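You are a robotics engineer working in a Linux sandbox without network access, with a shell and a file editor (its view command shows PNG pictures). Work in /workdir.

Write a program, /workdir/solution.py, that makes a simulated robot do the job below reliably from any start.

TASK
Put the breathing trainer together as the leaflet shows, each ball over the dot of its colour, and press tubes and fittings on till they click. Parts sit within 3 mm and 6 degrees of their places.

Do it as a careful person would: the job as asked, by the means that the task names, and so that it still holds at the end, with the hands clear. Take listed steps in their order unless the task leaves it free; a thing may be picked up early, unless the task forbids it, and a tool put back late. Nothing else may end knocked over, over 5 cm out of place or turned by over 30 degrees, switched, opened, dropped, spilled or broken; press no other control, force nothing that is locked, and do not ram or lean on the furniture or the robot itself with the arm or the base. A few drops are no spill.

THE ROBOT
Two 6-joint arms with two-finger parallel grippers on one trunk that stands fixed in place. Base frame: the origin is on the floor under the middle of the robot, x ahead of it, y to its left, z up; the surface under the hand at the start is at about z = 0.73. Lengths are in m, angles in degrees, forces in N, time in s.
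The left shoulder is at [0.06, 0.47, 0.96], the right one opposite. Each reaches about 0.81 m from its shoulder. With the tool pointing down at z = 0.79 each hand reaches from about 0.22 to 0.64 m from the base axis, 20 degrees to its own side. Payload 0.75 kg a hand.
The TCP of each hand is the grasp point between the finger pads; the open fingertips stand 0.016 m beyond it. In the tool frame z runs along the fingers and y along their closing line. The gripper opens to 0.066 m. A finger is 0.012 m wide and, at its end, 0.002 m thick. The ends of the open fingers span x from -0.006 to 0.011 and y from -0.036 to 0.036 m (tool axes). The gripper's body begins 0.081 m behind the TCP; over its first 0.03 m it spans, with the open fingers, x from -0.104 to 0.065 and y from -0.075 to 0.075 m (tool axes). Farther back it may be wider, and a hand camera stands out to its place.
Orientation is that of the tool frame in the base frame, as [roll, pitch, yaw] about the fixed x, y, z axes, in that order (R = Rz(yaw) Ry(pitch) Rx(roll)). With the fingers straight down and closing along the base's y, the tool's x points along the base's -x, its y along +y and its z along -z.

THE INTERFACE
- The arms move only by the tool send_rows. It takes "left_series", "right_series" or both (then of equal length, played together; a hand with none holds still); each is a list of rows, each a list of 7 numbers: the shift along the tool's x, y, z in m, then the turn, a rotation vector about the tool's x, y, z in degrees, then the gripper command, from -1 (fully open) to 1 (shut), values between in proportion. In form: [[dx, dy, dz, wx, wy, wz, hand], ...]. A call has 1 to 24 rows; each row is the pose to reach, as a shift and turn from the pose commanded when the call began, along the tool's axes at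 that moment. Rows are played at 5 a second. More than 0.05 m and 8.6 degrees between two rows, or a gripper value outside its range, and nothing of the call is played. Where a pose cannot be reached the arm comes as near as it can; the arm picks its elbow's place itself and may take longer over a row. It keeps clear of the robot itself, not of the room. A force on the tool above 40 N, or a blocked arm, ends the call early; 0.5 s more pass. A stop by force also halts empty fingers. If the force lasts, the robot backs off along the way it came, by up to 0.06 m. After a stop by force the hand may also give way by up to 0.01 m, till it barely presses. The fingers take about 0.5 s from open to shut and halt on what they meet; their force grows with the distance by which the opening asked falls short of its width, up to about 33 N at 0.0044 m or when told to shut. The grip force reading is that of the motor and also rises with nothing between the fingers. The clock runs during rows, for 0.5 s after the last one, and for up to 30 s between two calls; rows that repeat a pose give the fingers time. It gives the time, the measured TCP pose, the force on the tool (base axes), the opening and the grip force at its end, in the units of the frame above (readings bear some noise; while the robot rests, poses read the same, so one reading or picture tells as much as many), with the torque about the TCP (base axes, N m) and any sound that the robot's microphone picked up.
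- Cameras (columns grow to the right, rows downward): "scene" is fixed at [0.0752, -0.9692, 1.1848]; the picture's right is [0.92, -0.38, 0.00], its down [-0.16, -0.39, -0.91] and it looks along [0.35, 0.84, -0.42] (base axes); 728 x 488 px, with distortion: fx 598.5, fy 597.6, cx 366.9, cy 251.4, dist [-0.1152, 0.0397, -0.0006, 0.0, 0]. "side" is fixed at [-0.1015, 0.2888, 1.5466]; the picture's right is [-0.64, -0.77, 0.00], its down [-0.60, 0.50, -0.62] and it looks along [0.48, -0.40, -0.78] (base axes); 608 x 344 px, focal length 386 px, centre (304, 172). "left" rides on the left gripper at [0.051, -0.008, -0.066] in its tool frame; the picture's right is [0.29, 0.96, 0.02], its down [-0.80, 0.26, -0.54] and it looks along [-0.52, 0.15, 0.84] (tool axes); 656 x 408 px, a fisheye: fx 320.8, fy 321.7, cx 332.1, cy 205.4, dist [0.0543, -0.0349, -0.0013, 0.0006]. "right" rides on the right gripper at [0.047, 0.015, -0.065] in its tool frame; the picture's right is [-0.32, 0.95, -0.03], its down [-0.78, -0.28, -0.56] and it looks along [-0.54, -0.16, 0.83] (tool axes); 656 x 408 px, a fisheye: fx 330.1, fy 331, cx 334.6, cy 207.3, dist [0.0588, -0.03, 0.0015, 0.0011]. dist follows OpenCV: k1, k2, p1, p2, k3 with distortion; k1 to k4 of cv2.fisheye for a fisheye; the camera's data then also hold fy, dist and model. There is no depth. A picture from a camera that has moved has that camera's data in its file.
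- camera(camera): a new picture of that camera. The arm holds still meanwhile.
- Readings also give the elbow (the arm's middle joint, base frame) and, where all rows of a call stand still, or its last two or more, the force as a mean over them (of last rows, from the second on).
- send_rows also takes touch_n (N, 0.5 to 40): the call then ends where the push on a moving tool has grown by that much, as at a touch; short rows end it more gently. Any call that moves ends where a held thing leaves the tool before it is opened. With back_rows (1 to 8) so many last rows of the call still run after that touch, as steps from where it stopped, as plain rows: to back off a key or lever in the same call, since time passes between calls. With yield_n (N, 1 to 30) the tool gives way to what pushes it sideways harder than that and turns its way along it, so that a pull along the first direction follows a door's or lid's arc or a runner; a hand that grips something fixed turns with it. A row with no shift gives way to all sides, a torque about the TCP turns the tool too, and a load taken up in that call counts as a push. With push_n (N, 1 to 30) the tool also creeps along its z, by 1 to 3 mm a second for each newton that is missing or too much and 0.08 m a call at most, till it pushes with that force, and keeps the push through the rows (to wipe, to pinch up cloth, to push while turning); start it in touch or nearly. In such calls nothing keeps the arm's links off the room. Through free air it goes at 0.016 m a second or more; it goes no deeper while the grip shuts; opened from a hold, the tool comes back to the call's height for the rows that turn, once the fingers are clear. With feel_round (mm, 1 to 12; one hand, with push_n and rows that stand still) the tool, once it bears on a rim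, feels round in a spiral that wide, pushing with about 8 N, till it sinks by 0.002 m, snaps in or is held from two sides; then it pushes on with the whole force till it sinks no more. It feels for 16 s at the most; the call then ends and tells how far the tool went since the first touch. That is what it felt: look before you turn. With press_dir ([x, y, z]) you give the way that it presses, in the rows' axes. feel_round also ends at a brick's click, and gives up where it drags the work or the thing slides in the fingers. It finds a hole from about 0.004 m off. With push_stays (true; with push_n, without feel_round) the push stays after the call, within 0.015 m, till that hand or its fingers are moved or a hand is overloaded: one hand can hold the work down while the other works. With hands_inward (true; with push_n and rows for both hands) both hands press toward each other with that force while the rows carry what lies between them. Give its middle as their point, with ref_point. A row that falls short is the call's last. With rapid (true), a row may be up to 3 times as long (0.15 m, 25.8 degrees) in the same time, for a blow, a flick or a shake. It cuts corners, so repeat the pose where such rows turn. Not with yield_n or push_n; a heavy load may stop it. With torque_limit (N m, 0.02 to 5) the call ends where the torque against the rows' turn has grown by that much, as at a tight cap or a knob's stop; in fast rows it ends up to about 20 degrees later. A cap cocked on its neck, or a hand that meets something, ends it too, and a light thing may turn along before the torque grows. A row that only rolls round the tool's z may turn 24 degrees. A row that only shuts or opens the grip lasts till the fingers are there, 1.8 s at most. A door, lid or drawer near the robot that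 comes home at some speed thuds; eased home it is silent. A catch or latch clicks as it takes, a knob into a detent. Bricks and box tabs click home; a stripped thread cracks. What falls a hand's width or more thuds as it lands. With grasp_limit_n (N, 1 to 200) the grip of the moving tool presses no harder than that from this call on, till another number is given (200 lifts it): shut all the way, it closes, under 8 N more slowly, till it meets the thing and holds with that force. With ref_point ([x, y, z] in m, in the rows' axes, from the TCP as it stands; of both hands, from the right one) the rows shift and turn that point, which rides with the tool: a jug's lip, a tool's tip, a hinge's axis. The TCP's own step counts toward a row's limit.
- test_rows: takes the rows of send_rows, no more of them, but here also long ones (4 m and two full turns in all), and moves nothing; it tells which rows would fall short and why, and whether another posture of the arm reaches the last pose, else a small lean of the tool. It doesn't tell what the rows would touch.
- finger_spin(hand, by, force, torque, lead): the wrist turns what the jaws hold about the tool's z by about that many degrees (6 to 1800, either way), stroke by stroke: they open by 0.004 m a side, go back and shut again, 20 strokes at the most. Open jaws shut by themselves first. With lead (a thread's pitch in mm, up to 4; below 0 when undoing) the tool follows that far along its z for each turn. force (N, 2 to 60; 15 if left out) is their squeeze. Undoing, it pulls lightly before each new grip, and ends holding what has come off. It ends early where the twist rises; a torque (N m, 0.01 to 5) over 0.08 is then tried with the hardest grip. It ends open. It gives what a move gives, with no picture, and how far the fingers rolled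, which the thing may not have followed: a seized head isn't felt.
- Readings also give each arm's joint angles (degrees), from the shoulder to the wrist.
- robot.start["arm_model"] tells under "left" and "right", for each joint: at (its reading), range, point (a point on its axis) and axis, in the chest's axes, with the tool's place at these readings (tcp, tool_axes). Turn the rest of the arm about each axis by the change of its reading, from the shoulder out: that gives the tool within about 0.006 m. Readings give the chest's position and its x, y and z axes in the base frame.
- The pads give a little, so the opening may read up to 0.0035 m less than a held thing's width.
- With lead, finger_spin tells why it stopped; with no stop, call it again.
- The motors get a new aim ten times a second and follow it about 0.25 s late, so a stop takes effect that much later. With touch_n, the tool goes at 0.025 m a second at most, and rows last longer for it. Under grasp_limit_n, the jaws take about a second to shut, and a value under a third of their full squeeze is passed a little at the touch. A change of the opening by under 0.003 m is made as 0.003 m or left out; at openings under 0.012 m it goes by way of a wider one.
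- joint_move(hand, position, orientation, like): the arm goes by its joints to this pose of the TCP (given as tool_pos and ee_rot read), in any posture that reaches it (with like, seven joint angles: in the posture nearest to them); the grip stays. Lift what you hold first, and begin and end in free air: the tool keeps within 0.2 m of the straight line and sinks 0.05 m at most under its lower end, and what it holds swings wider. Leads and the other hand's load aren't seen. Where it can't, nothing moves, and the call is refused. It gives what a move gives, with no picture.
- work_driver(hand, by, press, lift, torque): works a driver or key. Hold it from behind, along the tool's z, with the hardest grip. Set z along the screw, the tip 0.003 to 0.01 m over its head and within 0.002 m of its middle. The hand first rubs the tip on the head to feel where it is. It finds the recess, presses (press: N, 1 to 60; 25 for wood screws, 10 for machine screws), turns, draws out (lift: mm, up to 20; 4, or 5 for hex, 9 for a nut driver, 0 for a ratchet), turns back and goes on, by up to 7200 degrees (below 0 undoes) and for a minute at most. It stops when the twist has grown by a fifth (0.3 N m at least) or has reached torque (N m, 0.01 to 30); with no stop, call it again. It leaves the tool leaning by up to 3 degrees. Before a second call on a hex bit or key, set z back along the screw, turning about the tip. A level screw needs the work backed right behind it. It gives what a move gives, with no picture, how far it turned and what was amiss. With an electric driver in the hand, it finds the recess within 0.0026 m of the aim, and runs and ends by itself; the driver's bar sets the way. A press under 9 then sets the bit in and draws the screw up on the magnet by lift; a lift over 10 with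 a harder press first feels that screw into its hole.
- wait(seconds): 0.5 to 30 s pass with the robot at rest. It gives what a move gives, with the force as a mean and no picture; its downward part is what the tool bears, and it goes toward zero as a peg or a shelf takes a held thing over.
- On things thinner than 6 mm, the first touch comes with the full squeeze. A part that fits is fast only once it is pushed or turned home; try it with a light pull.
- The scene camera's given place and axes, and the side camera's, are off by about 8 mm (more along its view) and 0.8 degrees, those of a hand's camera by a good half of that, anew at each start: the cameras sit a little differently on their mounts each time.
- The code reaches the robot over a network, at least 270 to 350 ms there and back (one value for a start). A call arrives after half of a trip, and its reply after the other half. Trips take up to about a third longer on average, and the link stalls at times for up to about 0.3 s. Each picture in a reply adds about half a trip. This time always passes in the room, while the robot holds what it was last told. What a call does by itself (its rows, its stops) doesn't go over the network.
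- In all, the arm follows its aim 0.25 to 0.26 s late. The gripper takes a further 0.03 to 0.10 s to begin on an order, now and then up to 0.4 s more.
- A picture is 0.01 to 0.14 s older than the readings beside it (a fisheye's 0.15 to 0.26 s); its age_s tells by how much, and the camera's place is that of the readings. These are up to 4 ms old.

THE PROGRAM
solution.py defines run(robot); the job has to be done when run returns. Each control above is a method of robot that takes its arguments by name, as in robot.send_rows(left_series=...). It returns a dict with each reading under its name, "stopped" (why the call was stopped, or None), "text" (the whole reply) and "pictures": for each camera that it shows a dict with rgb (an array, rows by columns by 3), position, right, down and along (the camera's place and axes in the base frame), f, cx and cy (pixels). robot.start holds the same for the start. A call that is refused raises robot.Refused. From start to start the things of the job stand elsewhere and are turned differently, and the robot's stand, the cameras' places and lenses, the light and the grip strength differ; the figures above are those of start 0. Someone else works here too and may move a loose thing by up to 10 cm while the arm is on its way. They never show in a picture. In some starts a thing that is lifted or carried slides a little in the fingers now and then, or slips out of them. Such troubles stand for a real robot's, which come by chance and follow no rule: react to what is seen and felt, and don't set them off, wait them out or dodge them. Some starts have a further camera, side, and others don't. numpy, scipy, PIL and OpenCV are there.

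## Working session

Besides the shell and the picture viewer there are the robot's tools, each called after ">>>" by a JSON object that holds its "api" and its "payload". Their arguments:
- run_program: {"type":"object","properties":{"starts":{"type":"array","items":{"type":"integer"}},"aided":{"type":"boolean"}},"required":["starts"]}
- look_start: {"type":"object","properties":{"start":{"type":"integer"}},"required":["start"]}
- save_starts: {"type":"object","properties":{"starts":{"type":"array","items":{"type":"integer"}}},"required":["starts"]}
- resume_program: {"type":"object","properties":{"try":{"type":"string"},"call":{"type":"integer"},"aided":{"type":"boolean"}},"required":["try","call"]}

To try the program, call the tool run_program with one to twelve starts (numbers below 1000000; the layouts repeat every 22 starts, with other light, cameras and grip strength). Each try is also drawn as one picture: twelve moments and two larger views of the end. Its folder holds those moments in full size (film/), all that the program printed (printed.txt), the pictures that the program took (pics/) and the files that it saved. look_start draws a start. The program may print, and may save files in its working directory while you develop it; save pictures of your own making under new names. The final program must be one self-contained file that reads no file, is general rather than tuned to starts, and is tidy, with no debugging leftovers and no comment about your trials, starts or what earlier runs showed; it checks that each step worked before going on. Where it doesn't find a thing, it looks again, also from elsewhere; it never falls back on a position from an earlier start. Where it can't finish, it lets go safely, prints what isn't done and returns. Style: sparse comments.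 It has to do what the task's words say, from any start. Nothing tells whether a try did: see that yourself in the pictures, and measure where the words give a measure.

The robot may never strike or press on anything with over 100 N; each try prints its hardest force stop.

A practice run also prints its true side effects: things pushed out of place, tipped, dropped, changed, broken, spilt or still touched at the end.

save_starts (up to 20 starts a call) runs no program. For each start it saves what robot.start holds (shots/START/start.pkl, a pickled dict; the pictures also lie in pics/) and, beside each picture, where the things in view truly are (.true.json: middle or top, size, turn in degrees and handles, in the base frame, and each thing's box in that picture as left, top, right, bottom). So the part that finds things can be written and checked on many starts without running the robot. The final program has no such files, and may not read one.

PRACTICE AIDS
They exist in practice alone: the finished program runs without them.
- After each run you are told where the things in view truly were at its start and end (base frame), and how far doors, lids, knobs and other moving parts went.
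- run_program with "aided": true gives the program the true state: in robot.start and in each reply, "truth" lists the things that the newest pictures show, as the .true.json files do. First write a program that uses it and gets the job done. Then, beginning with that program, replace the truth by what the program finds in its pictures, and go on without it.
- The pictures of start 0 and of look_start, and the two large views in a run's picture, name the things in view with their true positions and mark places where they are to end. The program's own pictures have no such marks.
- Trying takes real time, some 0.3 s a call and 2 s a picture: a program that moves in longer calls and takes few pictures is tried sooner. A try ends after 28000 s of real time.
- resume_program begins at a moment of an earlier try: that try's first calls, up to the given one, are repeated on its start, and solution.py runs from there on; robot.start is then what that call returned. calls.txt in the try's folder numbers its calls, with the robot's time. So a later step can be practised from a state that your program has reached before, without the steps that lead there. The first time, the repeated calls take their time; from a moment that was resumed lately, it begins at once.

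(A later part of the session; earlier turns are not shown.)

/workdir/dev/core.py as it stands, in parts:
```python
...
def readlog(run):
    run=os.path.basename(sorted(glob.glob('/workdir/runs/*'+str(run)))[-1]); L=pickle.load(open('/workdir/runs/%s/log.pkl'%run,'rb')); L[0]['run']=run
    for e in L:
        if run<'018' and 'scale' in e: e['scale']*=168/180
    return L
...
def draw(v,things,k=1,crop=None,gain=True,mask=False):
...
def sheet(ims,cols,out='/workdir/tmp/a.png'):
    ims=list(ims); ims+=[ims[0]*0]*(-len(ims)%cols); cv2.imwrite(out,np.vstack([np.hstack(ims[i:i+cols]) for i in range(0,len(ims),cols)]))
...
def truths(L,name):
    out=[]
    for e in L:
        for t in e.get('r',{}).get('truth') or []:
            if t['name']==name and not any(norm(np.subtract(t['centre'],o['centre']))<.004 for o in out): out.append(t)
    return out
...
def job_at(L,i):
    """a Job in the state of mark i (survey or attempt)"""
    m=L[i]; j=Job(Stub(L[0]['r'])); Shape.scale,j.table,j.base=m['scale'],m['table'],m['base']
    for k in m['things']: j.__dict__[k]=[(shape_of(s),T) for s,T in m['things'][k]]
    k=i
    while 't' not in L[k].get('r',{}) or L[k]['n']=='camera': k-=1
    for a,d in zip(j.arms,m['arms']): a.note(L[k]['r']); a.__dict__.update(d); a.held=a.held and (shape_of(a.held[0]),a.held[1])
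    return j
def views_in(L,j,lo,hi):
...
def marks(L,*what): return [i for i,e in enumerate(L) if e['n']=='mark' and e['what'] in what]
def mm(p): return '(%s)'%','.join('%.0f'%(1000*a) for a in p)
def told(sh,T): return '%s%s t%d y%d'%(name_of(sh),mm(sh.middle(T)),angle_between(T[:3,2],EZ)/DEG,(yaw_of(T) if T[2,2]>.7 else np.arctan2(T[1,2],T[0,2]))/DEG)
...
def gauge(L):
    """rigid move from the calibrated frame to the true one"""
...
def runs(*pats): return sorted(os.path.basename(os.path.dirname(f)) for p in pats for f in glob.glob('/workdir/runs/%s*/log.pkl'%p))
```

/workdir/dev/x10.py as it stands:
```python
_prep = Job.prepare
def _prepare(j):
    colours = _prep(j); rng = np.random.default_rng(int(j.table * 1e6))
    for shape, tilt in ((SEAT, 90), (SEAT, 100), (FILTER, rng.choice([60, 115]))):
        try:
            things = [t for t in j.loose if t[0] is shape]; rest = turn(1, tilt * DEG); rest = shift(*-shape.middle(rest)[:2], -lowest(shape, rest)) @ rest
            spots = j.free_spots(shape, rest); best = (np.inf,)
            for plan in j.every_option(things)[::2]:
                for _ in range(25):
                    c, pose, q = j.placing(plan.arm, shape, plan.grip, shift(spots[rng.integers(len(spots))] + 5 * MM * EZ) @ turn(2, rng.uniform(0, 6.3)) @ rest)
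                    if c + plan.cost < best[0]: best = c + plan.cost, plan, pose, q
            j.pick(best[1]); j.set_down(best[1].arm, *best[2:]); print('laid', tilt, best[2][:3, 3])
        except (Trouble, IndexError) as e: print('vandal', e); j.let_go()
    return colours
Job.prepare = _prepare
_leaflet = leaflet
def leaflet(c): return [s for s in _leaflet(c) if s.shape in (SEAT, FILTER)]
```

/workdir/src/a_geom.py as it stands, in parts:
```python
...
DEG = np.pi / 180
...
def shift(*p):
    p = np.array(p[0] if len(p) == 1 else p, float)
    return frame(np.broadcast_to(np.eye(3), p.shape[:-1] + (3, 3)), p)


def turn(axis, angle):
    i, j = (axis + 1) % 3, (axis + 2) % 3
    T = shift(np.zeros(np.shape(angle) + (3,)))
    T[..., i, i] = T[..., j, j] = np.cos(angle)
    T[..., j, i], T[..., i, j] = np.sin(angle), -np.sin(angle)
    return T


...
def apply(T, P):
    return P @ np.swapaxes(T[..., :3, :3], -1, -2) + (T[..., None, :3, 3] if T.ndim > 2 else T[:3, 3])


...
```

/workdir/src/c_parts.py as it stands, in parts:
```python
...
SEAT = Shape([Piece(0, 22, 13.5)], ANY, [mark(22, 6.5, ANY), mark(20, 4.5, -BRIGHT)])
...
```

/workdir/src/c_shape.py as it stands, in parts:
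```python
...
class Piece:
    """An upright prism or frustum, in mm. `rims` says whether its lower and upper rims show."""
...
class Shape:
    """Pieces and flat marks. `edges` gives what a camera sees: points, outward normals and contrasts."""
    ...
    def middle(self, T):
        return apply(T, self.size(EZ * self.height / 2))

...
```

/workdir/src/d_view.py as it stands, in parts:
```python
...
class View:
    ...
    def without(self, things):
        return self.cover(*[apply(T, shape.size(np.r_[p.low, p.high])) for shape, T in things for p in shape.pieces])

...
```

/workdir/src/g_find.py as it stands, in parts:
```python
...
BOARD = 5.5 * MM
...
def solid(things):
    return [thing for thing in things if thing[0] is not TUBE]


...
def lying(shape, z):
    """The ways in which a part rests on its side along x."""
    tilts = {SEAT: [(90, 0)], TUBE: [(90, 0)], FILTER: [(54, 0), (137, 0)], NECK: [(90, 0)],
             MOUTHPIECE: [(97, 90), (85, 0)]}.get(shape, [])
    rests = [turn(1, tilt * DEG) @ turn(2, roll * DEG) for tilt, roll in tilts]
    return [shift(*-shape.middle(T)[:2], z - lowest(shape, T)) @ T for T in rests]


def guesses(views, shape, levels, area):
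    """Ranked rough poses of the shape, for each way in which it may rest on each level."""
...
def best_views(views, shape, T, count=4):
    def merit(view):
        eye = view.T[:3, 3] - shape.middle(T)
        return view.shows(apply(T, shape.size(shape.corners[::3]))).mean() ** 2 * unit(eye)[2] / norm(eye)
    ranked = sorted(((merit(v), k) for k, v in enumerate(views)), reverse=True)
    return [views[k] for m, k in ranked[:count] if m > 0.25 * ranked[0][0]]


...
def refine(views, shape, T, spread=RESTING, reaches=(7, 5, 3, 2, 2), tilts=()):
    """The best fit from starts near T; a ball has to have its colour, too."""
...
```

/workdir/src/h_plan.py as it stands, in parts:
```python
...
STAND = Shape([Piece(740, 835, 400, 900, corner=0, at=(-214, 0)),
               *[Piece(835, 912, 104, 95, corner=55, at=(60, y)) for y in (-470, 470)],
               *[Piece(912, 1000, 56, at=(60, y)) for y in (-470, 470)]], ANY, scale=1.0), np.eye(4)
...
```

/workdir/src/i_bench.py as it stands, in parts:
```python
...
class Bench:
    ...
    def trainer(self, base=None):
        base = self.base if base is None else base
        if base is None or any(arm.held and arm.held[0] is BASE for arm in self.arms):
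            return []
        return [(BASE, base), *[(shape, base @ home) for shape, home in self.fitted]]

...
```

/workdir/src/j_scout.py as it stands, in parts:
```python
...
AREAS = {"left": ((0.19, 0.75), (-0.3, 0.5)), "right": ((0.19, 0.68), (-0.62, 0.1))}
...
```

>>> {"api": "run_program", "payload": {"starts": [251,246,257,243], "aided": true}}

```text
start 251: the program ran to its end; ended at 1081 s after 675 calls; force stops 0; side effects: none; picture: runs/024_start251/film.png
truly, at the start (base frame, m): breathing trainer base middle [0.401, -0.032, 0.793], turned 35.0 degrees; ball seat middle [0.391, 0.252, 0.751], turned 44.0 degrees; red ball middle [0.303, 0.302, 0.746], turned -158.0 degrees; ball seat middle [0.361, 0.288, 0.749], turned -140.0 degrees; yellow ball middle [0.414, 0.181, 0.752], turned -113.0 degrees; ball seat middle [0.384, 0.151, 0.751], turned -117.0 degrees; green ball middle [0.432, 0.153, 0.752], turned -162.0 degrees; clear tube middle [0.472, 0.246, 0.757], turned -37.0 degrees; clear tube middle [0.553, 0.253, 0.757], turned -18.0 degrees; clear tube middle [0.536, 0.131, 0.757], turned 66.0 degrees; trainer head middle [0.409, -0.302, 0.752], turned 76.0 degrees; round filter middle [0.315, -0.182, 0.759], turned 68.0 degrees; ribbed neck middle [0.27, -0.302, 0.752], turned -12.0 degrees; flat mouthpiece middle [0.262, -0.225, 0.749], turned -163.0 degrees; grey fittings board middle [0.386, -0.273, 0.741], turned -98.0 degrees; white tube board middle [0.421, 0.176, 0.741], turned -93.0 degrees
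truly, at the end (base frame, m): breathing trainer base middle [0.401, -0.032, 0.793], turned 35.0 degrees; ball seat middle [0.368, -0.03, 0.763], turned 34.0 degrees; red ball middle [0.303, 0.302, 0.746], turned -158.0 degrees; ball seat middle [0.325, 0.223, 0.754], turned 142.0 degrees; yellow ball middle [0.414, 0.181, 0.752], turned -114.0 degrees; ball seat middle [0.405, -0.005, 0.763], turned 136.0 degrees; green ball middle [0.432, 0.153, 0.752], turned -162.0 degrees; clear tube middle [0.475, 0.237, 0.757], turned -46.0 degrees; clear tube middle [0.553, 0.252, 0.757], turned -18.0 degrees; clear tube middle [0.536, 0.123, 0.757], turned 63.0 degrees; trainer head middle [0.409, -0.302, 0.752], turned 76.0 degrees; round filter middle [0.315, -0.182, 0.759], turned 68.0 degrees; ribbed neck middle [0.27, -0.302, 0.752], turned -12.0 degrees; flat mouthpiece middle [0.262, -0.225, 0.749], turned -163.0 degrees; filter cap middle [0.473, -0.571, 0.753], turned -104.0 degrees; felt filter middle [0.488, -0.509, 0.751], turned -104.0 degrees
laid 90 [0.32 0.21 0.76]
laid 100 [0.31 0.01 0.76]
vandal tuple index out of range
Not done: seat for the green ball, filter, final check (the part is no longer there).

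start 246: the program ran to its end; ended at 1221 s after 761 calls; force stops 0; side effects: nb baffle was pushed out of place; picture: runs/024_start246/film.png
truly, at the start (base frame, m): breathing trainer base middle [0.431, -0.066, 0.793], turned 54.0 degrees; ball seat middle [0.483, 0.19, 0.752], turned -20.0 degrees; red ball middle [0.337, 0.112, 0.753], turned -126.0 degrees; ball seat middle [0.373, 0.309, 0.746], turned -69.0 degrees; yellow ball middle [0.411, 0.236, 0.753], turned 169.0 degrees; ball seat middle [0.432, 0.107, 0.752], turned -37.0 degrees; green ball middle [0.344, 0.202, 0.753], turned -4.0 degrees; clear tube middle [0.557, 0.279, 0.758], turned 172.0 degrees; clear tube middle [0.599, 0.185, 0.755], turned -40.0 degrees; clear tube middle [0.62, 0.109, 0.752], turned 12.0 degrees; trainer head middle [0.454, -0.412, 0.752], turned 28.0 degrees; round filter middle [0.446, -0.243, 0.76], turned -7.0 degrees; ribbed neck middle [0.356, -0.274, 0.752], turned 56.0 degrees; flat mouthpiece middle [0.312, -0.312, 0.748], turned -120.0 degrees; white tube board middle [0.438, 0.189, 0.742], turned -85.0 degrees; muslin cloth middle [0.574, 0.428, 0.758], its own corners [[0.595, 0.436, 0.736], [0.561, 0.317, 0.736], [0.645, 0.378, 0.736], [0.574, 0.553, 0.736]], 25% lying open
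truly, at the end (base frame, m): breathing trainer base middle [0.377, -0.032, 0.793], turned 34.0 degrees; ball seat middle [0.345, -0.03, 0.764], turned -90.0 degrees; red ball middle [0.337, 0.112, 0.753], turned -126.0 degrees; ball seat middle [0.459, 0.259, 0.755], turned 159.0 degrees; yellow ball middle [0.411, 0.236, 0.753], turned 169.0 degrees; ball seat middle [0.388, 0.201, 0.755], turned -105.0 degrees; green ball middle [0.344, 0.202, 0.753], turned -4.0 degrees; clear tube middle [0.557, 0.279, 0.758], turned 172.0 degrees; clear tube middle [0.599, 0.185, 0.755], turned -41.0 degrees; clear tube middle [0.62, 0.109, 0.752], turned 12.0 degrees; trainer head middle [0.454, -0.412, 0.752], turned 28.0 degrees; round filter middle [0.446, -0.243, 0.76], turned -7.0 degrees; ribbed neck middle [0.356, -0.274, 0.752], turned 56.0 degrees; flat mouthpiece middle [0.312, -0.312, 0.748], turned -120.0 degrees; felt filter middle [0.591, -0.538, 0.752], turned -62.0 degrees; muslin cloth middle [0.563, 0.434, 0.75], its own corners [[0.6, 0.428, 0.739], [0.548, 0.318, 0.737], [0.609, 0.35, 0.736], [0.575, 0.554, 0.736]], 25% lying open
laid 90 [0.4  0.2  0.76]
laid 100 [0.47 0.25 0.76]
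vandal tuple index out of range
Not done: seat for the yellow ball, seat for the green ball, filter, final check (the part is no longer there).

start 257: the program ran to its end; ended at 1583 s after 972 calls; force stops 0; side effects: nb baffle tipped; nb baffle was pushed out of place; picture: runs/024_start257/film.png
truly, at the start (base frame, m): breathing trainer base middle [0.454, -0.053, 0.782], turned 48.0 degrees; ball seat middle [0.448, 0.288, 0.735], turned 137.0 degrees; red ball middle [0.328, 0.186, 0.742], turned 17.0 degrees; ball seat middle [0.466, 0.18, 0.741], turned 125.0 degrees; yellow ball middle [0.287, 0.06, 0.736], turned 107.0 degrees; ball seat middle [0.469, 0.104, 0.741], turned 109.0 degrees; green ball middle [0.33, 0.228, 0.742], turned 83.0 degrees; clear tube middle [0.509, 0.255, 0.746], turned -22.0 degrees; clear tube middle [0.423, 0.225, 0.747], turned -63.0 degrees; clear tube middle [0.587, 0.167, 0.745], turned -99.0 degrees; trainer head middle [0.448, -0.382, 0.742], turned 95.0 degrees; round filter middle [0.306, -0.421, 0.749], turned -127.0 degrees; ribbed neck middle [0.333, -0.212, 0.739], turned 89.0 degrees; flat mouthpiece middle [0.384, -0.355, 0.739], turned 0.0 degrees; white tube board middle [0.443, 0.166, 0.731], turned -90.0 degrees; grey fittings board middle [0.412, -0.325, 0.731], turned -87.0 degrees
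truly, at the end (base frame, m): breathing trainer base middle [0.372, -0.041, 0.782], turned 30.0 degrees; ball seat middle [0.477, 0.156, 0.743], turned 117.0 degrees; red ball middle [0.328, 0.186, 0.742], turned 17.0 degrees; ball seat middle [0.417, 0.17, 0.743], turned -119.0 degrees; yellow ball middle [0.287, 0.06, 0.736], turned 107.0 degrees; ball seat middle [0.341, -0.037, 0.753], turned 109.0 degrees; green ball middle [0.33, 0.228, 0.742], turned 83.0 degrees; clear tube middle [0.509, 0.255, 0.746], turned -22.0 degrees; clear tube middle [0.424, 0.224, 0.747], turned -63.0 degrees; clear tube middle [0.587, 0.167, 0.745], turned -99.0 degrees; trainer head middle [0.448, -0.382, 0.742], turned 95.0 degrees; round filter middle [0.306, -0.421, 0.749], turned -127.0 degrees; ribbed neck middle [0.333, -0.212, 0.739], turned 89.0 degrees; flat mouthpiece middle [0.384, -0.355, 0.739], turned 0.0 degrees; felt filter middle [0.542, -0.572, 0.74], turned -46.0 degrees; jet cone middle [0.587, -0.531, 0.749], turned -47.0 degrees
laid 90 [0.42 0.16 0.75]
laid 100 [0.48 0.16 0.75]
vandal the part is no longer there
Not done: seat for the green ball, filter, final check (the part is no longer there).

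start 243: the program ran to its end; ended at 1092 s after 665 calls; force stops 0; side effects: nb nozzle was pushed out of place; picture: runs/024_start243/film.png
truly, at the start (base frame, m): breathing trainer base middle [0.418, -0.034, 0.785], turned 19.0 degrees; ball seat middle [0.368, 0.228, 0.745], turned 24.0 degrees; red ball middle [0.304, 0.143, 0.746], turned 155.0 degrees; ball seat middle [0.415, 0.148, 0.745], turned 105.0 degrees; yellow ball middle [0.352, 0.18, 0.746], turned -33.0 degrees; ball seat middle [0.428, 0.109, 0.745], turned 69.0 degrees; green ball middle [0.255, 0.253, 0.74], turned 84.0 degrees; clear tube middle [0.51, 0.19, 0.75], turned -99.0 degrees; clear tube middle [0.413, 0.349, 0.745], turned -98.0 degrees; clear tube middle [0.565, 0.12, 0.745], turned 26.0 degrees; trainer head middle [0.471, -0.262, 0.746], turned 3.0 degrees; round filter middle [0.353, -0.242, 0.752], turned 145.0 degrees; ribbed neck middle [0.463, -0.42, 0.742], turned -12.0 degrees; flat mouthpiece middle [0.331, -0.358, 0.743], turned -43.0 degrees; white tube board middle [0.403, 0.162, 0.735], turned -86.0 degrees; muslin cloth middle [0.52, 0.403, 0.751], its own corners [[0.54, 0.413, 0.729], [0.512, 0.292, 0.729], [0.593, 0.357, 0.729], [0.514, 0.528, 0.729]], 25% lying open
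truly, at the end (base frame, m): breathing trainer base middle [0.417, -0.033, 0.785], turned 19.0 degrees; ball seat middle [0.429, -0.01, 0.756], turned -124.0 degrees; red ball middle [0.304, 0.143, 0.746], turned 155.0 degrees; ball seat middle [0.388, -0.024, 0.756], turned 80.0 degrees; yellow ball middle [0.352, 0.18, 0.746], turned -33.0 degrees; ball seat middle [0.437, 0.213, 0.747], turned -39.0 degrees; green ball middle [0.255, 0.253, 0.74], turned 84.0 degrees; clear tube middle [0.51, 0.19, 0.75], turned -99.0 degrees; clear tube middle [0.413, 0.349, 0.745], turned -98.0 degrees; clear tube middle [0.565, 0.12, 0.745], turned 26.0 degrees; trainer head middle [0.471, -0.262, 0.746], turned 3.0 degrees; round filter middle [0.377, -0.526, 0.749], turned 87.0 degrees; ribbed neck middle [0.463, -0.42, 0.742], turned -12.0 degrees; flat mouthpiece middle [0.331, -0.358, 0.743], turned -43.0 degrees; muslin cloth middle [0.519, 0.403, 0.747], its own corners [[0.545, 0.41, 0.729], [0.513, 0.29, 0.729], [0.593, 0.356, 0.729], [0.514, 0.528, 0.729]], 25% lying open; filter cap middle [0.606, -0.562, 0.748], turned -100.0 degrees
laid 90 [0.44 0.23 0.75]
laid 100 [0.43 0.23 0.76]
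vandal the part is no longer there
Not done: filter, final check (there is no place to put the part down).
```

```bash
cd /workdir/dev; for s in 251 243; do echo == $s; python rep.py 024_start$s stock,sight,aside 100 560 | grep -v "changed by as" | sed -E 's/; (TUBE|red|yellow|green|HEAD|NECK|MOUTHPIECE)[^;]*//g; s/\[.*\] //' | cut -c1-190 | head -30; done
```

```text
== 251
126 sight l SEAT 0.61 78.0 SEAT(386,148,752) t0 y1
131 sight l SEAT 0.60 77.0 SEAT(386,148,752) t0 y1
161 sight l SEAT 0.50 78.0 SEAT(394,250,753) t0 y0
166 sight l SEAT 0.48 78.0 SEAT(394,250,753) t0 y0
206 attempt seat for the yellow ball 1 the part is not in sight ['fetch']
249 stock green(434,151,753) t0 y0; SEAT(306,17,748) t91 y-77; FILTER(316,-183,759) t162 y43
278 stock SEAT(306,16,748) t89 y-77; SEAT(535,-591,743) t127 y-29; FILTER(316,-183,759) t162 y43
284 sight l SEAT 0.75 54.0 SEAT(306,16,748) t90 y-78
289 sight l SEAT 0.75 54.0 SEAT(306,17,748) t90 y-78
299 aside 4.9
314 sight l SEAT 0.43 79.0 SEAT(317,158,755) t90 y-89
319 sight l SEAT 0.44 79.0 SEAT(316,159,754) t92 y-88
369 sight r SEAT 0.23 54.0 SEAT(535,-594,742) t127 y-35
374 sight r SEAT 0.12 53.0 SEAT(534,-593,742) t127 y-39
375 attempt seat for the green ball 1 the part is no longer there ['fetch', 'pick', 'sight_part']
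413 stock green(434,151,753) t0 y0; SEAT(578,111,742) t40 y12; FILTER(316,-183,759) t162 y43
418 sight l SEAT 0.25 78.0 SEAT(587,101,742) t41 y13
423 sight l SEAT 0.16 78.0 SEAT(583,108,742) t43 y7
424 attempt seat for the green ball 2 the part is no longer there ['fetch', 'pick', 'sight_part']
467 stock green(434,151,753) t0 y0; FILTER(316,-183,759) t162 y43
496 stock SEAT(534,-592,742) t129 y-52; FILTER(316,-183,759) t162 y43
501 sight r SEAT 0.19 38.0 SEAT(529,-583,742) t129 y-58
502 attempt seat for the green ball 3 the part is no longer there ['fetch', 'pick', 'sight_part']
538 stock green(434,151,752) t0 y0; FILTER(316,-183,759) t162 y43
== 243
101 sight l SEAT 0.65 74.0 SEAT(425,114,745) t0 y0
133 sight l SEAT 0.50 68.0 SEAT(365,233,744) t0 y0
138 sight l SEAT 0.56 79.0 SEAT(364,233,745) t0 y0
166 sight r FILTER 0.22 92.0 FILTER(361,-239,752) t162 y-170
174 sight l SEAT 0.46 78.0 SEAT(412,154,744) t0 y0
179 sight l SEAT 0.43 78.0 SEAT(411,154,745) t0 y0
217 attempt seat for the yellow ball 1 the part is not in sight ['fetch']
260 stock yellow(348,185,745) t0 y0; SEAT(436,253,744) t1 y0; SEAT(273,262,741) t68 y93; FILTER(354,-237,752) t161 y-170
265 sight l SEAT 0.63 76.0 SEAT(436,253,745) t1 y0
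270 sight l SEAT 0.65 77.0 SEAT(436,253,745) t0 y0
315 sight l SEAT 0.18 79.0 SEAT(275,266,741) t70 y95
316 attempt seat for the green ball 1 the part is no longer there ['fetch', 'pick', 'sight_part']
357 stock yellow(348,185,744) t0 y0; FILTER(354,-237,752) t161 y-170
386 stock SEAT(671,-565,741) t91 y58; FILTER(354,-237,752) t161 y-170
391 sight r SEAT 0.17 79.0 SEAT(673,-565,741) t91 y52
392 attempt seat for the green ball 2 the part is no longer there ['fetch', 'pick', 'sight_part']
428 stock yellow(348,185,745) t0 y0; FILTER(354,-237,752) t161 y-170
457 stock SEAT(599,-620,739) t9 y1; FILTER(354,-237,752) t161 y-170
462 sight r SEAT 0.36 78.0 SEAT(599,-620,739) t8 y-1
467 sight r SEAT 0.31 79.0 SEAT(599,-619,739) t8 y-2
479 aside 1.2
491 attempt seat for the green ball 3 the place is out of reach with this grip ['insert', 'approach']
534 stock yellow(348,185,745) t0 y0; SEAT(312,-108,736) t0 y-29; FILTER(354,-237,752) t161 y-170
540 sight r SEAT 0.31 52.0 SEAT(311,-107,736) t0 y-29
545 sight r SEAT 0.41 74.0 SEAT(311,-107,737) t0 y-29
```

```bash
cd /workdir/dev; cat > t40.py <<'E'
from core import *
ims=[]
for r in runs('024'):
    L=readlog(r); G=inv(gauge(L)); A=[i for i in marks(L,'attempt') if L[i]['attempt']][:2]
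    for i in A:
        j=job_at(L,i); k=min(x for x in marks(L,'stock') if x>i); V=[v.without([STAND,*solid(j.trainer())]) for v in views_in(L,j,i,k)][1:]
        tr=[t for t in truths(L[i:k],'ball seat') if t['tilt']>45]; g=guesses(V,SEAT,[j.table,j.table+BOARD],AREAS['left']) if tr else []
        for t in tr:
            p=apply(G,np.array(t['centre'])); R=lying(SEAT,0)[0]; near=best_views(V,SEAT,shift(p))
            f=max((refine(near,SEAT,shift(p-SEAT.middle(S))@S) for w in range(0,360,20) for S in [turn(2,w*DEG)@R]),key=lambda f:f.score)
            print(r[-3:],i,mm(p),t['tilt'],told(SEAT,f.T),'%.2f'%f.score,[(n,int(T[2,2]<.5)) for n,T in g if norm(SEAT.middle(T)-p)<.012][:4])
            if i==A[0]: ims+=[draw(v,[(Shape([Piece(10,11,.1)]),f.T)],3,160) for v in (near*4)[:4]]
sheet(ims,8)
E
OMP_NUM_THREADS=1 python t40.py
```

```text
243 217 (437,253,744) 180 SEAT(437,255,743) t89 y94 0.36 [(0, 0), (0, 0)]
243 217 (433,219,746) 90 SEAT(434,219,746) t89 y52 0.50 []Traceback (most recent call last):
  File "/workdir/dev/t40.py", line 10, in <module>
    f=max((refine(near,SEAT,shift(p-SEAT.middle(S))@S) for w in range(0,360,20) for S in [turn(2,w*DEG)@R]),key=lambda f:f.score)
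  File "/workdir/dev/t40.py", line 10, in <genexpr>
    f=max((refine(near,SEAT,shift(p-SEAT.middle(S))@S) for w in range(0,360,20) for S in [turn(2,w*DEG)@R]),key=lambda f:f.score)
           ~~~~~~^^^^^^^^^^^^^^^^^^^^^^^^^^^^^^^^^^^^^
  File "/workdir/src/g_find.py", line 102, in refine
    fits = [Fit(views, shape, start, spread, reaches) for start in starts]
            ~~~^^^^^^^^^^^^^^^^^^^^^^^^^^^^^^^^^^^^^^
  File "/workdir/src/e_fit.py", line 84, in __init__
    super().__init__([(v, shape, prior, [1]) for v in views], pivot, [doubt(np.eye(4), spread)], reaches, start)
    ~~~~~~~~~~~~~~~~^^^^^^^^^^^^^^^^^^^^^^^^^^^^^^^^^^^^^^^^^^^^^^^^^^^^^^^^^^^^^^^^^^^^^^^^^^^^^^^^^^^^^^^^^^^^
  File "/workdir/src/e_fit.py", line 55, in __init__
    J, r, w, _ = map(np.concatenate, zip(*rows))
    ^^^^^^^^^^
ValueError: not enough values to unpack (expected 4, got 0)
```

View /workdir/tmp/a.png

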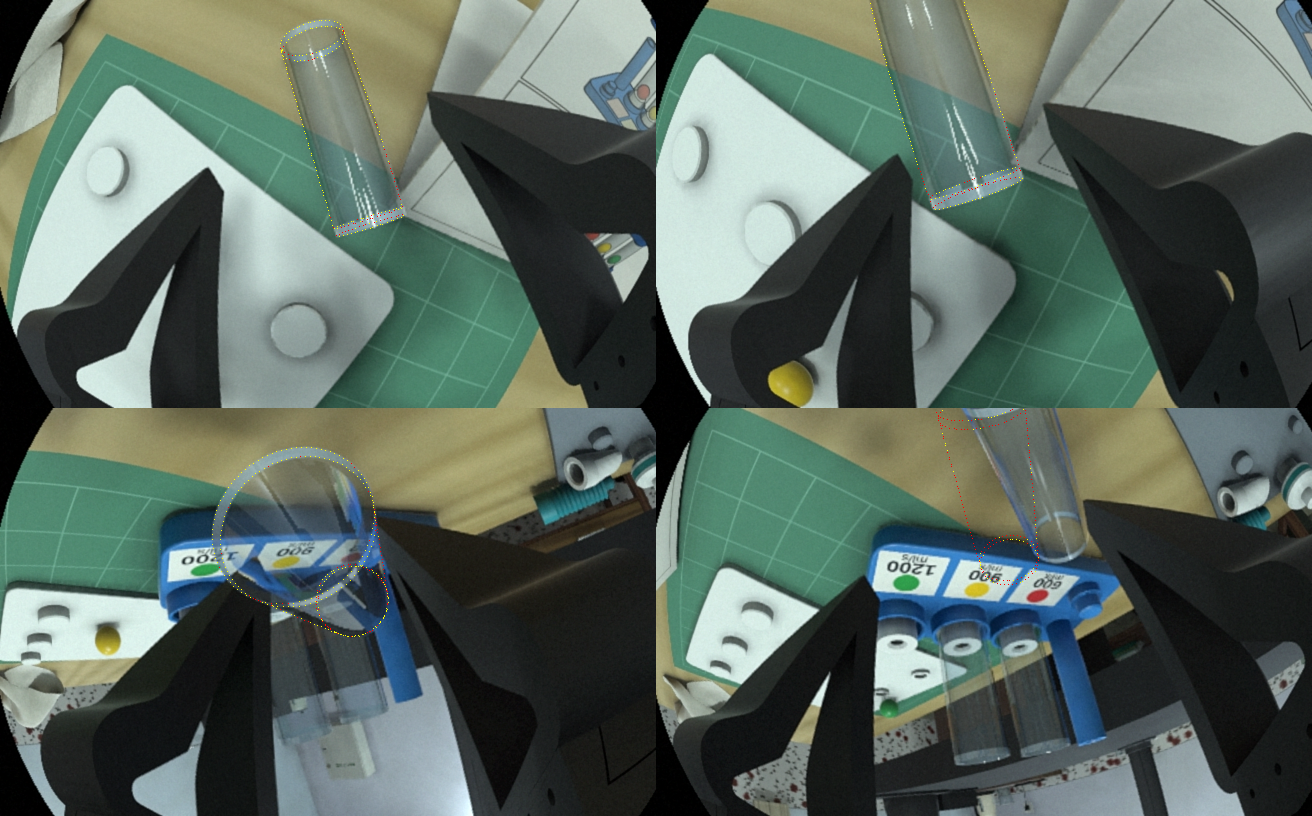

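```bash
cd /workdir; wc -l src/*.py; cat src/g_find.py
```

```text
    85 src/a_geom.py
    57 src/b_kin.py
   222 src/c_arm.py
    45 src/c_parts.py
   183 src/c_shape.py
    87 src/d_view.py
   146 src/e_fit.py
   114 src/f_calib.py
   185 src/g_find.py
   152 src/h_plan.py
    84 src/i_bench.py
   233 src/j_scout.py
   251 src/k_carry.py
   221 src/l_job.py
  2065 total


# ---------------------------------------------------------------- finding the loose parts

BOARD = 5.5 * MM
RESTING = [15 * MM, 15 * MM, 2.5 * MM, 6 * DEG, 6 * DEG, 15 * DEG]
STILL = np.eye(4)[None]


def solid(things):
    return [thing for thing in things if thing[0] is not TUBE]


def lowest(shape, T):
    return apply(T, shape.size(shape.corners))[:, 2].min()


def lying(shape, z):
    """The ways in which a part rests on its side along x."""
    tilts = {SEAT: [(90, 0)], TUBE: [(90, 0)], FILTER: [(54, 0), (137, 0)], NECK: [(90, 0)],
             MOUTHPIECE: [(97, 90), (85, 0)]}.get(shape, [])
    rests = [turn(1, tilt * DEG) @ turn(2, roll * DEG) for tilt, roll in tilts]
    return [shift(*-shape.middle(T)[:2], z - lowest(shape, T)) @ T for T in rests]


def guesses(views, shape, levels, area):
    """Ranked rough poses of the shape, for each way in which it may rest on each level."""
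    half, full, ways = np.arange(0, 180, 6) * DEG, np.arange(0, 360, 10) * DEG, []
    for z in levels:
        ways.append(scan(views, shape, shift(0, 0, z), area, half if shape in (HEAD, MOUTHPIECE) else [0.0], 20,
                         z + shape.size(shape.height) if shape in (SEAT, TUBE, MOUTHPIECE) else None))
        for rest in lying(shape, z):
            ways.append(scan(views, shape, rest, area, half if shape is TUBE else full, 20))
            if shape is TUBE:
                ways.append(scan(views, TUBE_CORE, rest, area, half, 20, cell=3 * MM))
    return [(rank, T) for rank, poses in enumerate(itertools.zip_longest(*ways)) for T in poses if T is not None]


def best_views(views, shape, T, count=4):
    def merit(view):
        eye = view.T[:3, 3] - shape.middle(T)
        return view.shows(apply(T, shape.size(shape.corners[::3]))).mean() ** 2 * unit(eye)[2] / norm(eye)
    ranked = sorted(((merit(v), k) for k, v in enumerate(views)), reverse=True)
    return [views[k] for m, k in ranked[:count] if m > 0.25 * ranked[0][0]]


def inside(shape, T):
    return shape.middle(T) + 4 * MM * np.r_[np.eye(3), -np.eye(3)]


def colour_at(views, P):
    """The median log colour at some points."""
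    seen = np.concatenate([sample(v.blurred(0.8), v.pixels(P))[v.shows(P)] for v in views])
    return np.log(np.median(seen, 0) + 5) if len(seen) else np.zeros(3)


def colour_name(colour):
    r, g, b = colour
    if r - g > 0.6 and r - b > 0.5:
        return "red"
    if min(r, g) - b > 0.6 and abs(r - g) < 0.45:
        return "yellow"
    return "green" if g - r > 0.35 and g - b > 0.1 else None


def colour_order(views, spots):
    """The names of the three colours as they show at three spots."""
    colours = [colour_at(views, p + 2.5 * MM * np.r_[np.eye(3), -np.eye(3)] * [1, 1, 0]) for p in spots]
    return max(itertools.permutations(COLOURS), key=lambda names: sum(unit(COLOURS[n]) @ c for n, c in zip(names, colours)))


def tube_score(views, T):
    """High only where both flanks, the end bands and the tint all show."""
    support, seen = np.zeros(3), np.array([15, 15, 50.0])
    for view in views:
        P, X, step, contrast = outline(view, TUBE, T)
        offset, strength, clear = measure(view, X, step, contrast, 2)
        kind = np.where(contrast.any(1), P[:, :2] @ P[0, :2] > 0, 2)
        support += np.bincount(kind, strength * np.exp(-0.5 * (offset / 0.8) ** 2), 3)
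        seen += np.bincount(kind, clear, 3)
    flank, other_flank, bands = support / seen
    return (1.2 + 0.3 * abs(T[2, 2])) * np.cbrt(min(flank, other_flank) * bands * rate(views, TUBE_CORE, T, STILL, 3.5)[0])


def likelihood(views, shape, fit):
    """The score of a fit seen from above, where the white fittings are brighter than what they lie on."""
    if shape in (FILTER, MOUTHPIECE):
        return Fit(views, Shape(shape.pieces, WHITE, shape.marks, shape.bands, shape.inner), fit.T, RESTING, (3, 2)).score
    return tube_score(views, fit.T) if shape is TUBE else fit.score


def refine(views, shape, T, spread=RESTING, reaches=(7, 5, 3, 2, 2), tilts=()):
    """The best fit from starts near T; a ball has to have its colour, too."""
    starts = [T]
    if shape is TUBE and abs(T[2, 2]) < 0.5:
        starts = T @ nudges(np.zeros(3), None, None, (8 * MM, 4 * MM), None, None, None)
    elif shape is TUBE:
        starts = T @ nudges(np.zeros(3), (4 * MM, 4 * MM), (4 * MM, 4 * MM), None, None, None, None)
    elif shape in (SEAT, FILTER):
        about = shift(shape.size(0.7 * shape.height * EZ)) @ turn(2, np.arange(0, 360, 60) * DEG)
        starts += [S for tilt in tilts for S in T @ about @ turn(0, tilt) @ inv(about)]
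    fits = [Fit(views, shape, start, spread, reaches) for start in starts]
    fit = max(fits, key=lambda f: f.score - 0.2 * angle_between(f.T[:3, 2], T[:3, 2]))
    if isinstance(shape, Ball):
        fit.score *= BALLS.get(colour_name(colour_at(views, inside(shape, fit.T)))) is shape
    return fit


def legibility(views, T):
    """How well the lettering on the head reads if the head lies at T."""
    ink = np.zeros((32, 272), np.float32)
    for word, first, last in LETTERING:
        glyphs = cv2.putText(np.zeros((80, 400), np.uint8), word, (10, 60), cv2.FONT_HERSHEY_SIMPLEX, 2, 255, 8)
        x, y, w, h = cv2.boundingRect(glyphs)
        ink[6:26, 136 + 2 * first:136 + 2 * last] = cv2.resize(glyphs[y:y + h, x:x + w], (2 * (last - first), 20))
    top = np.stack(np.broadcast_arrays(np.arange(-72, 72, 0.5), np.arange(11, -11, -0.5)[:, None], HEAD.height), -1)
    top = apply(T, HEAD.size(top))

    def detail(image):
        return cv2.GaussianBlur(image, (0, 0), 1.5) - cv2.GaussianBlur(image, (0, 0), 10, sigmaY=1.5)

    seen = [detail(sample(v.blurred(0.3)[..., 0], v.pixels(top))) * cv2.erode(np.float32(v.shows(top)), np.ones((5, 31)))
            for v in views]
    return sum(cv2.matchTemplate(image, detail(ink), cv2.TM_CCORR_NORMED).max() for image in seen)


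def overlap(a, b):
    (shape, T), (other, pose) = a, b
    spine = apply(T, shape.size(np.outer(np.linspace(0.15, 0.85, 8) * shape.height, EZ)))
    return other.distance(apply(inv(pose), spine)).min() < 4 * MM


def candidates(views, shape, count, poses, taken):
    """Scored fits from ranked rough poses, going on past the first few until so many are sure."""
    sure = []
    for rank, T in poses:
        if rank >= count + 3 and len(sure) >= count:
            break
        near = [] if any(overlap((shape, T), other) for other in taken + sure * (rank > 2)) else best_views(views, shape, T)
        if near:
            fit = refine(near, shape, T, tilts=[17 * DEG])
            score = likelihood(near, shape, fit) * (1 if len(near) > 1 else 0.75)
            if score > 0.44 and not any(overlap((shape, fit.T), other) for other in sure):
                sure.append((shape, fit.T))
            yield score, shape, fit.T, near


def find_parts(views, wanted, table, area, taken, known):
    """Poses for as many of the wanted shapes as show, each in a place of its own; the clear ones come last.

    Known parts of other shapes are kept unless a wanted one fits better in their place.
    """
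    found, wanted, others = [], list(wanted), [thing for thing in known if thing[0] not in wanted]
    for clear in (False, True):
        fits, kept = [fit for shape, T in others for fit in candidates(views, shape, 1, [(0, T)], [])], []
        for shape in dict.fromkeys(s for s in wanted if (s is TUBE) == clear):
            poses = [(0, T) for s, T in known if s is shape] + guesses(views, shape, [table, table + BOARD], area)
            fits += candidates(views, shape, wanted.count(shape), poses, taken + found)
        for score, shape, T, near in sorted(fits, key=lambda f: -f[0]):
            if score < 0.37 or any(overlap((shape, T), other) for other in taken + found + kept):
                continue
            if shape in wanted:
                if shape is HEAD and legibility(near, T) < legibility(near, T @ turn(2, np.pi)):
                    T = T @ turn(2, np.pi)
                wanted.remove(shape)
                found.append((shape, T))
            elif any(s is shape for s, _ in others):
                kept.append((shape, T))
        views = [v.without(solid(found)) for v in views]
    return found + [thing for thing in others if not any(overlap(thing, other) for other in found)]


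def find_fixtures(views, table):
    """The two boards and the leaflet."""
    found = []
    for shape, area in zip(BOARDS, (((0.28, 0.58), (-0.1, 0.34)), ((0.28, 0.6), (-0.54, -0.12)))):
        plate = Shape(shape.pieces[:1], shape.contrast)
        starts = scan(views, plate, shift(0, 0, table), area, np.arange(-36, 37, 2) * DEG, 3, cell=3 * MM)
        fits = [Fit(views, plate, T, [10 * MM, 10 * MM, MM, 0.2 * DEG, 0.2 * DEG, 3 * DEG], (5, 3, 2)) for T in starts]
        found += [(shape, f.T) for f in sorted(fits, key=lambda f: -f.score)[:1] if f.score > 0.3]
    T = shift(0.61, -0.13, table) @ turn(2, -np.pi / 2) @ turn(0, 60 * DEG) @ shift(0, 0.1485, 0)
    moves = nudges(T[:3, 3], (0.13, 0.01), (0.225, 0.0125), None, None, None, (16 * DEG, 4 * DEG))
    T = moves[rate(views, LEAFLET, T, moves, 6.0).argmax()] @ T
    fit = Fit(views, LEAFLET, T, [20 * MM, 20 * MM, 3 * MM, 0.3 * DEG, DEG, 4 * DEG], (9, 6, 4, 3))
    return found + [(LEAFLET, fit.T) if fit.score > 0.35 else UNSEEN[1]]
```

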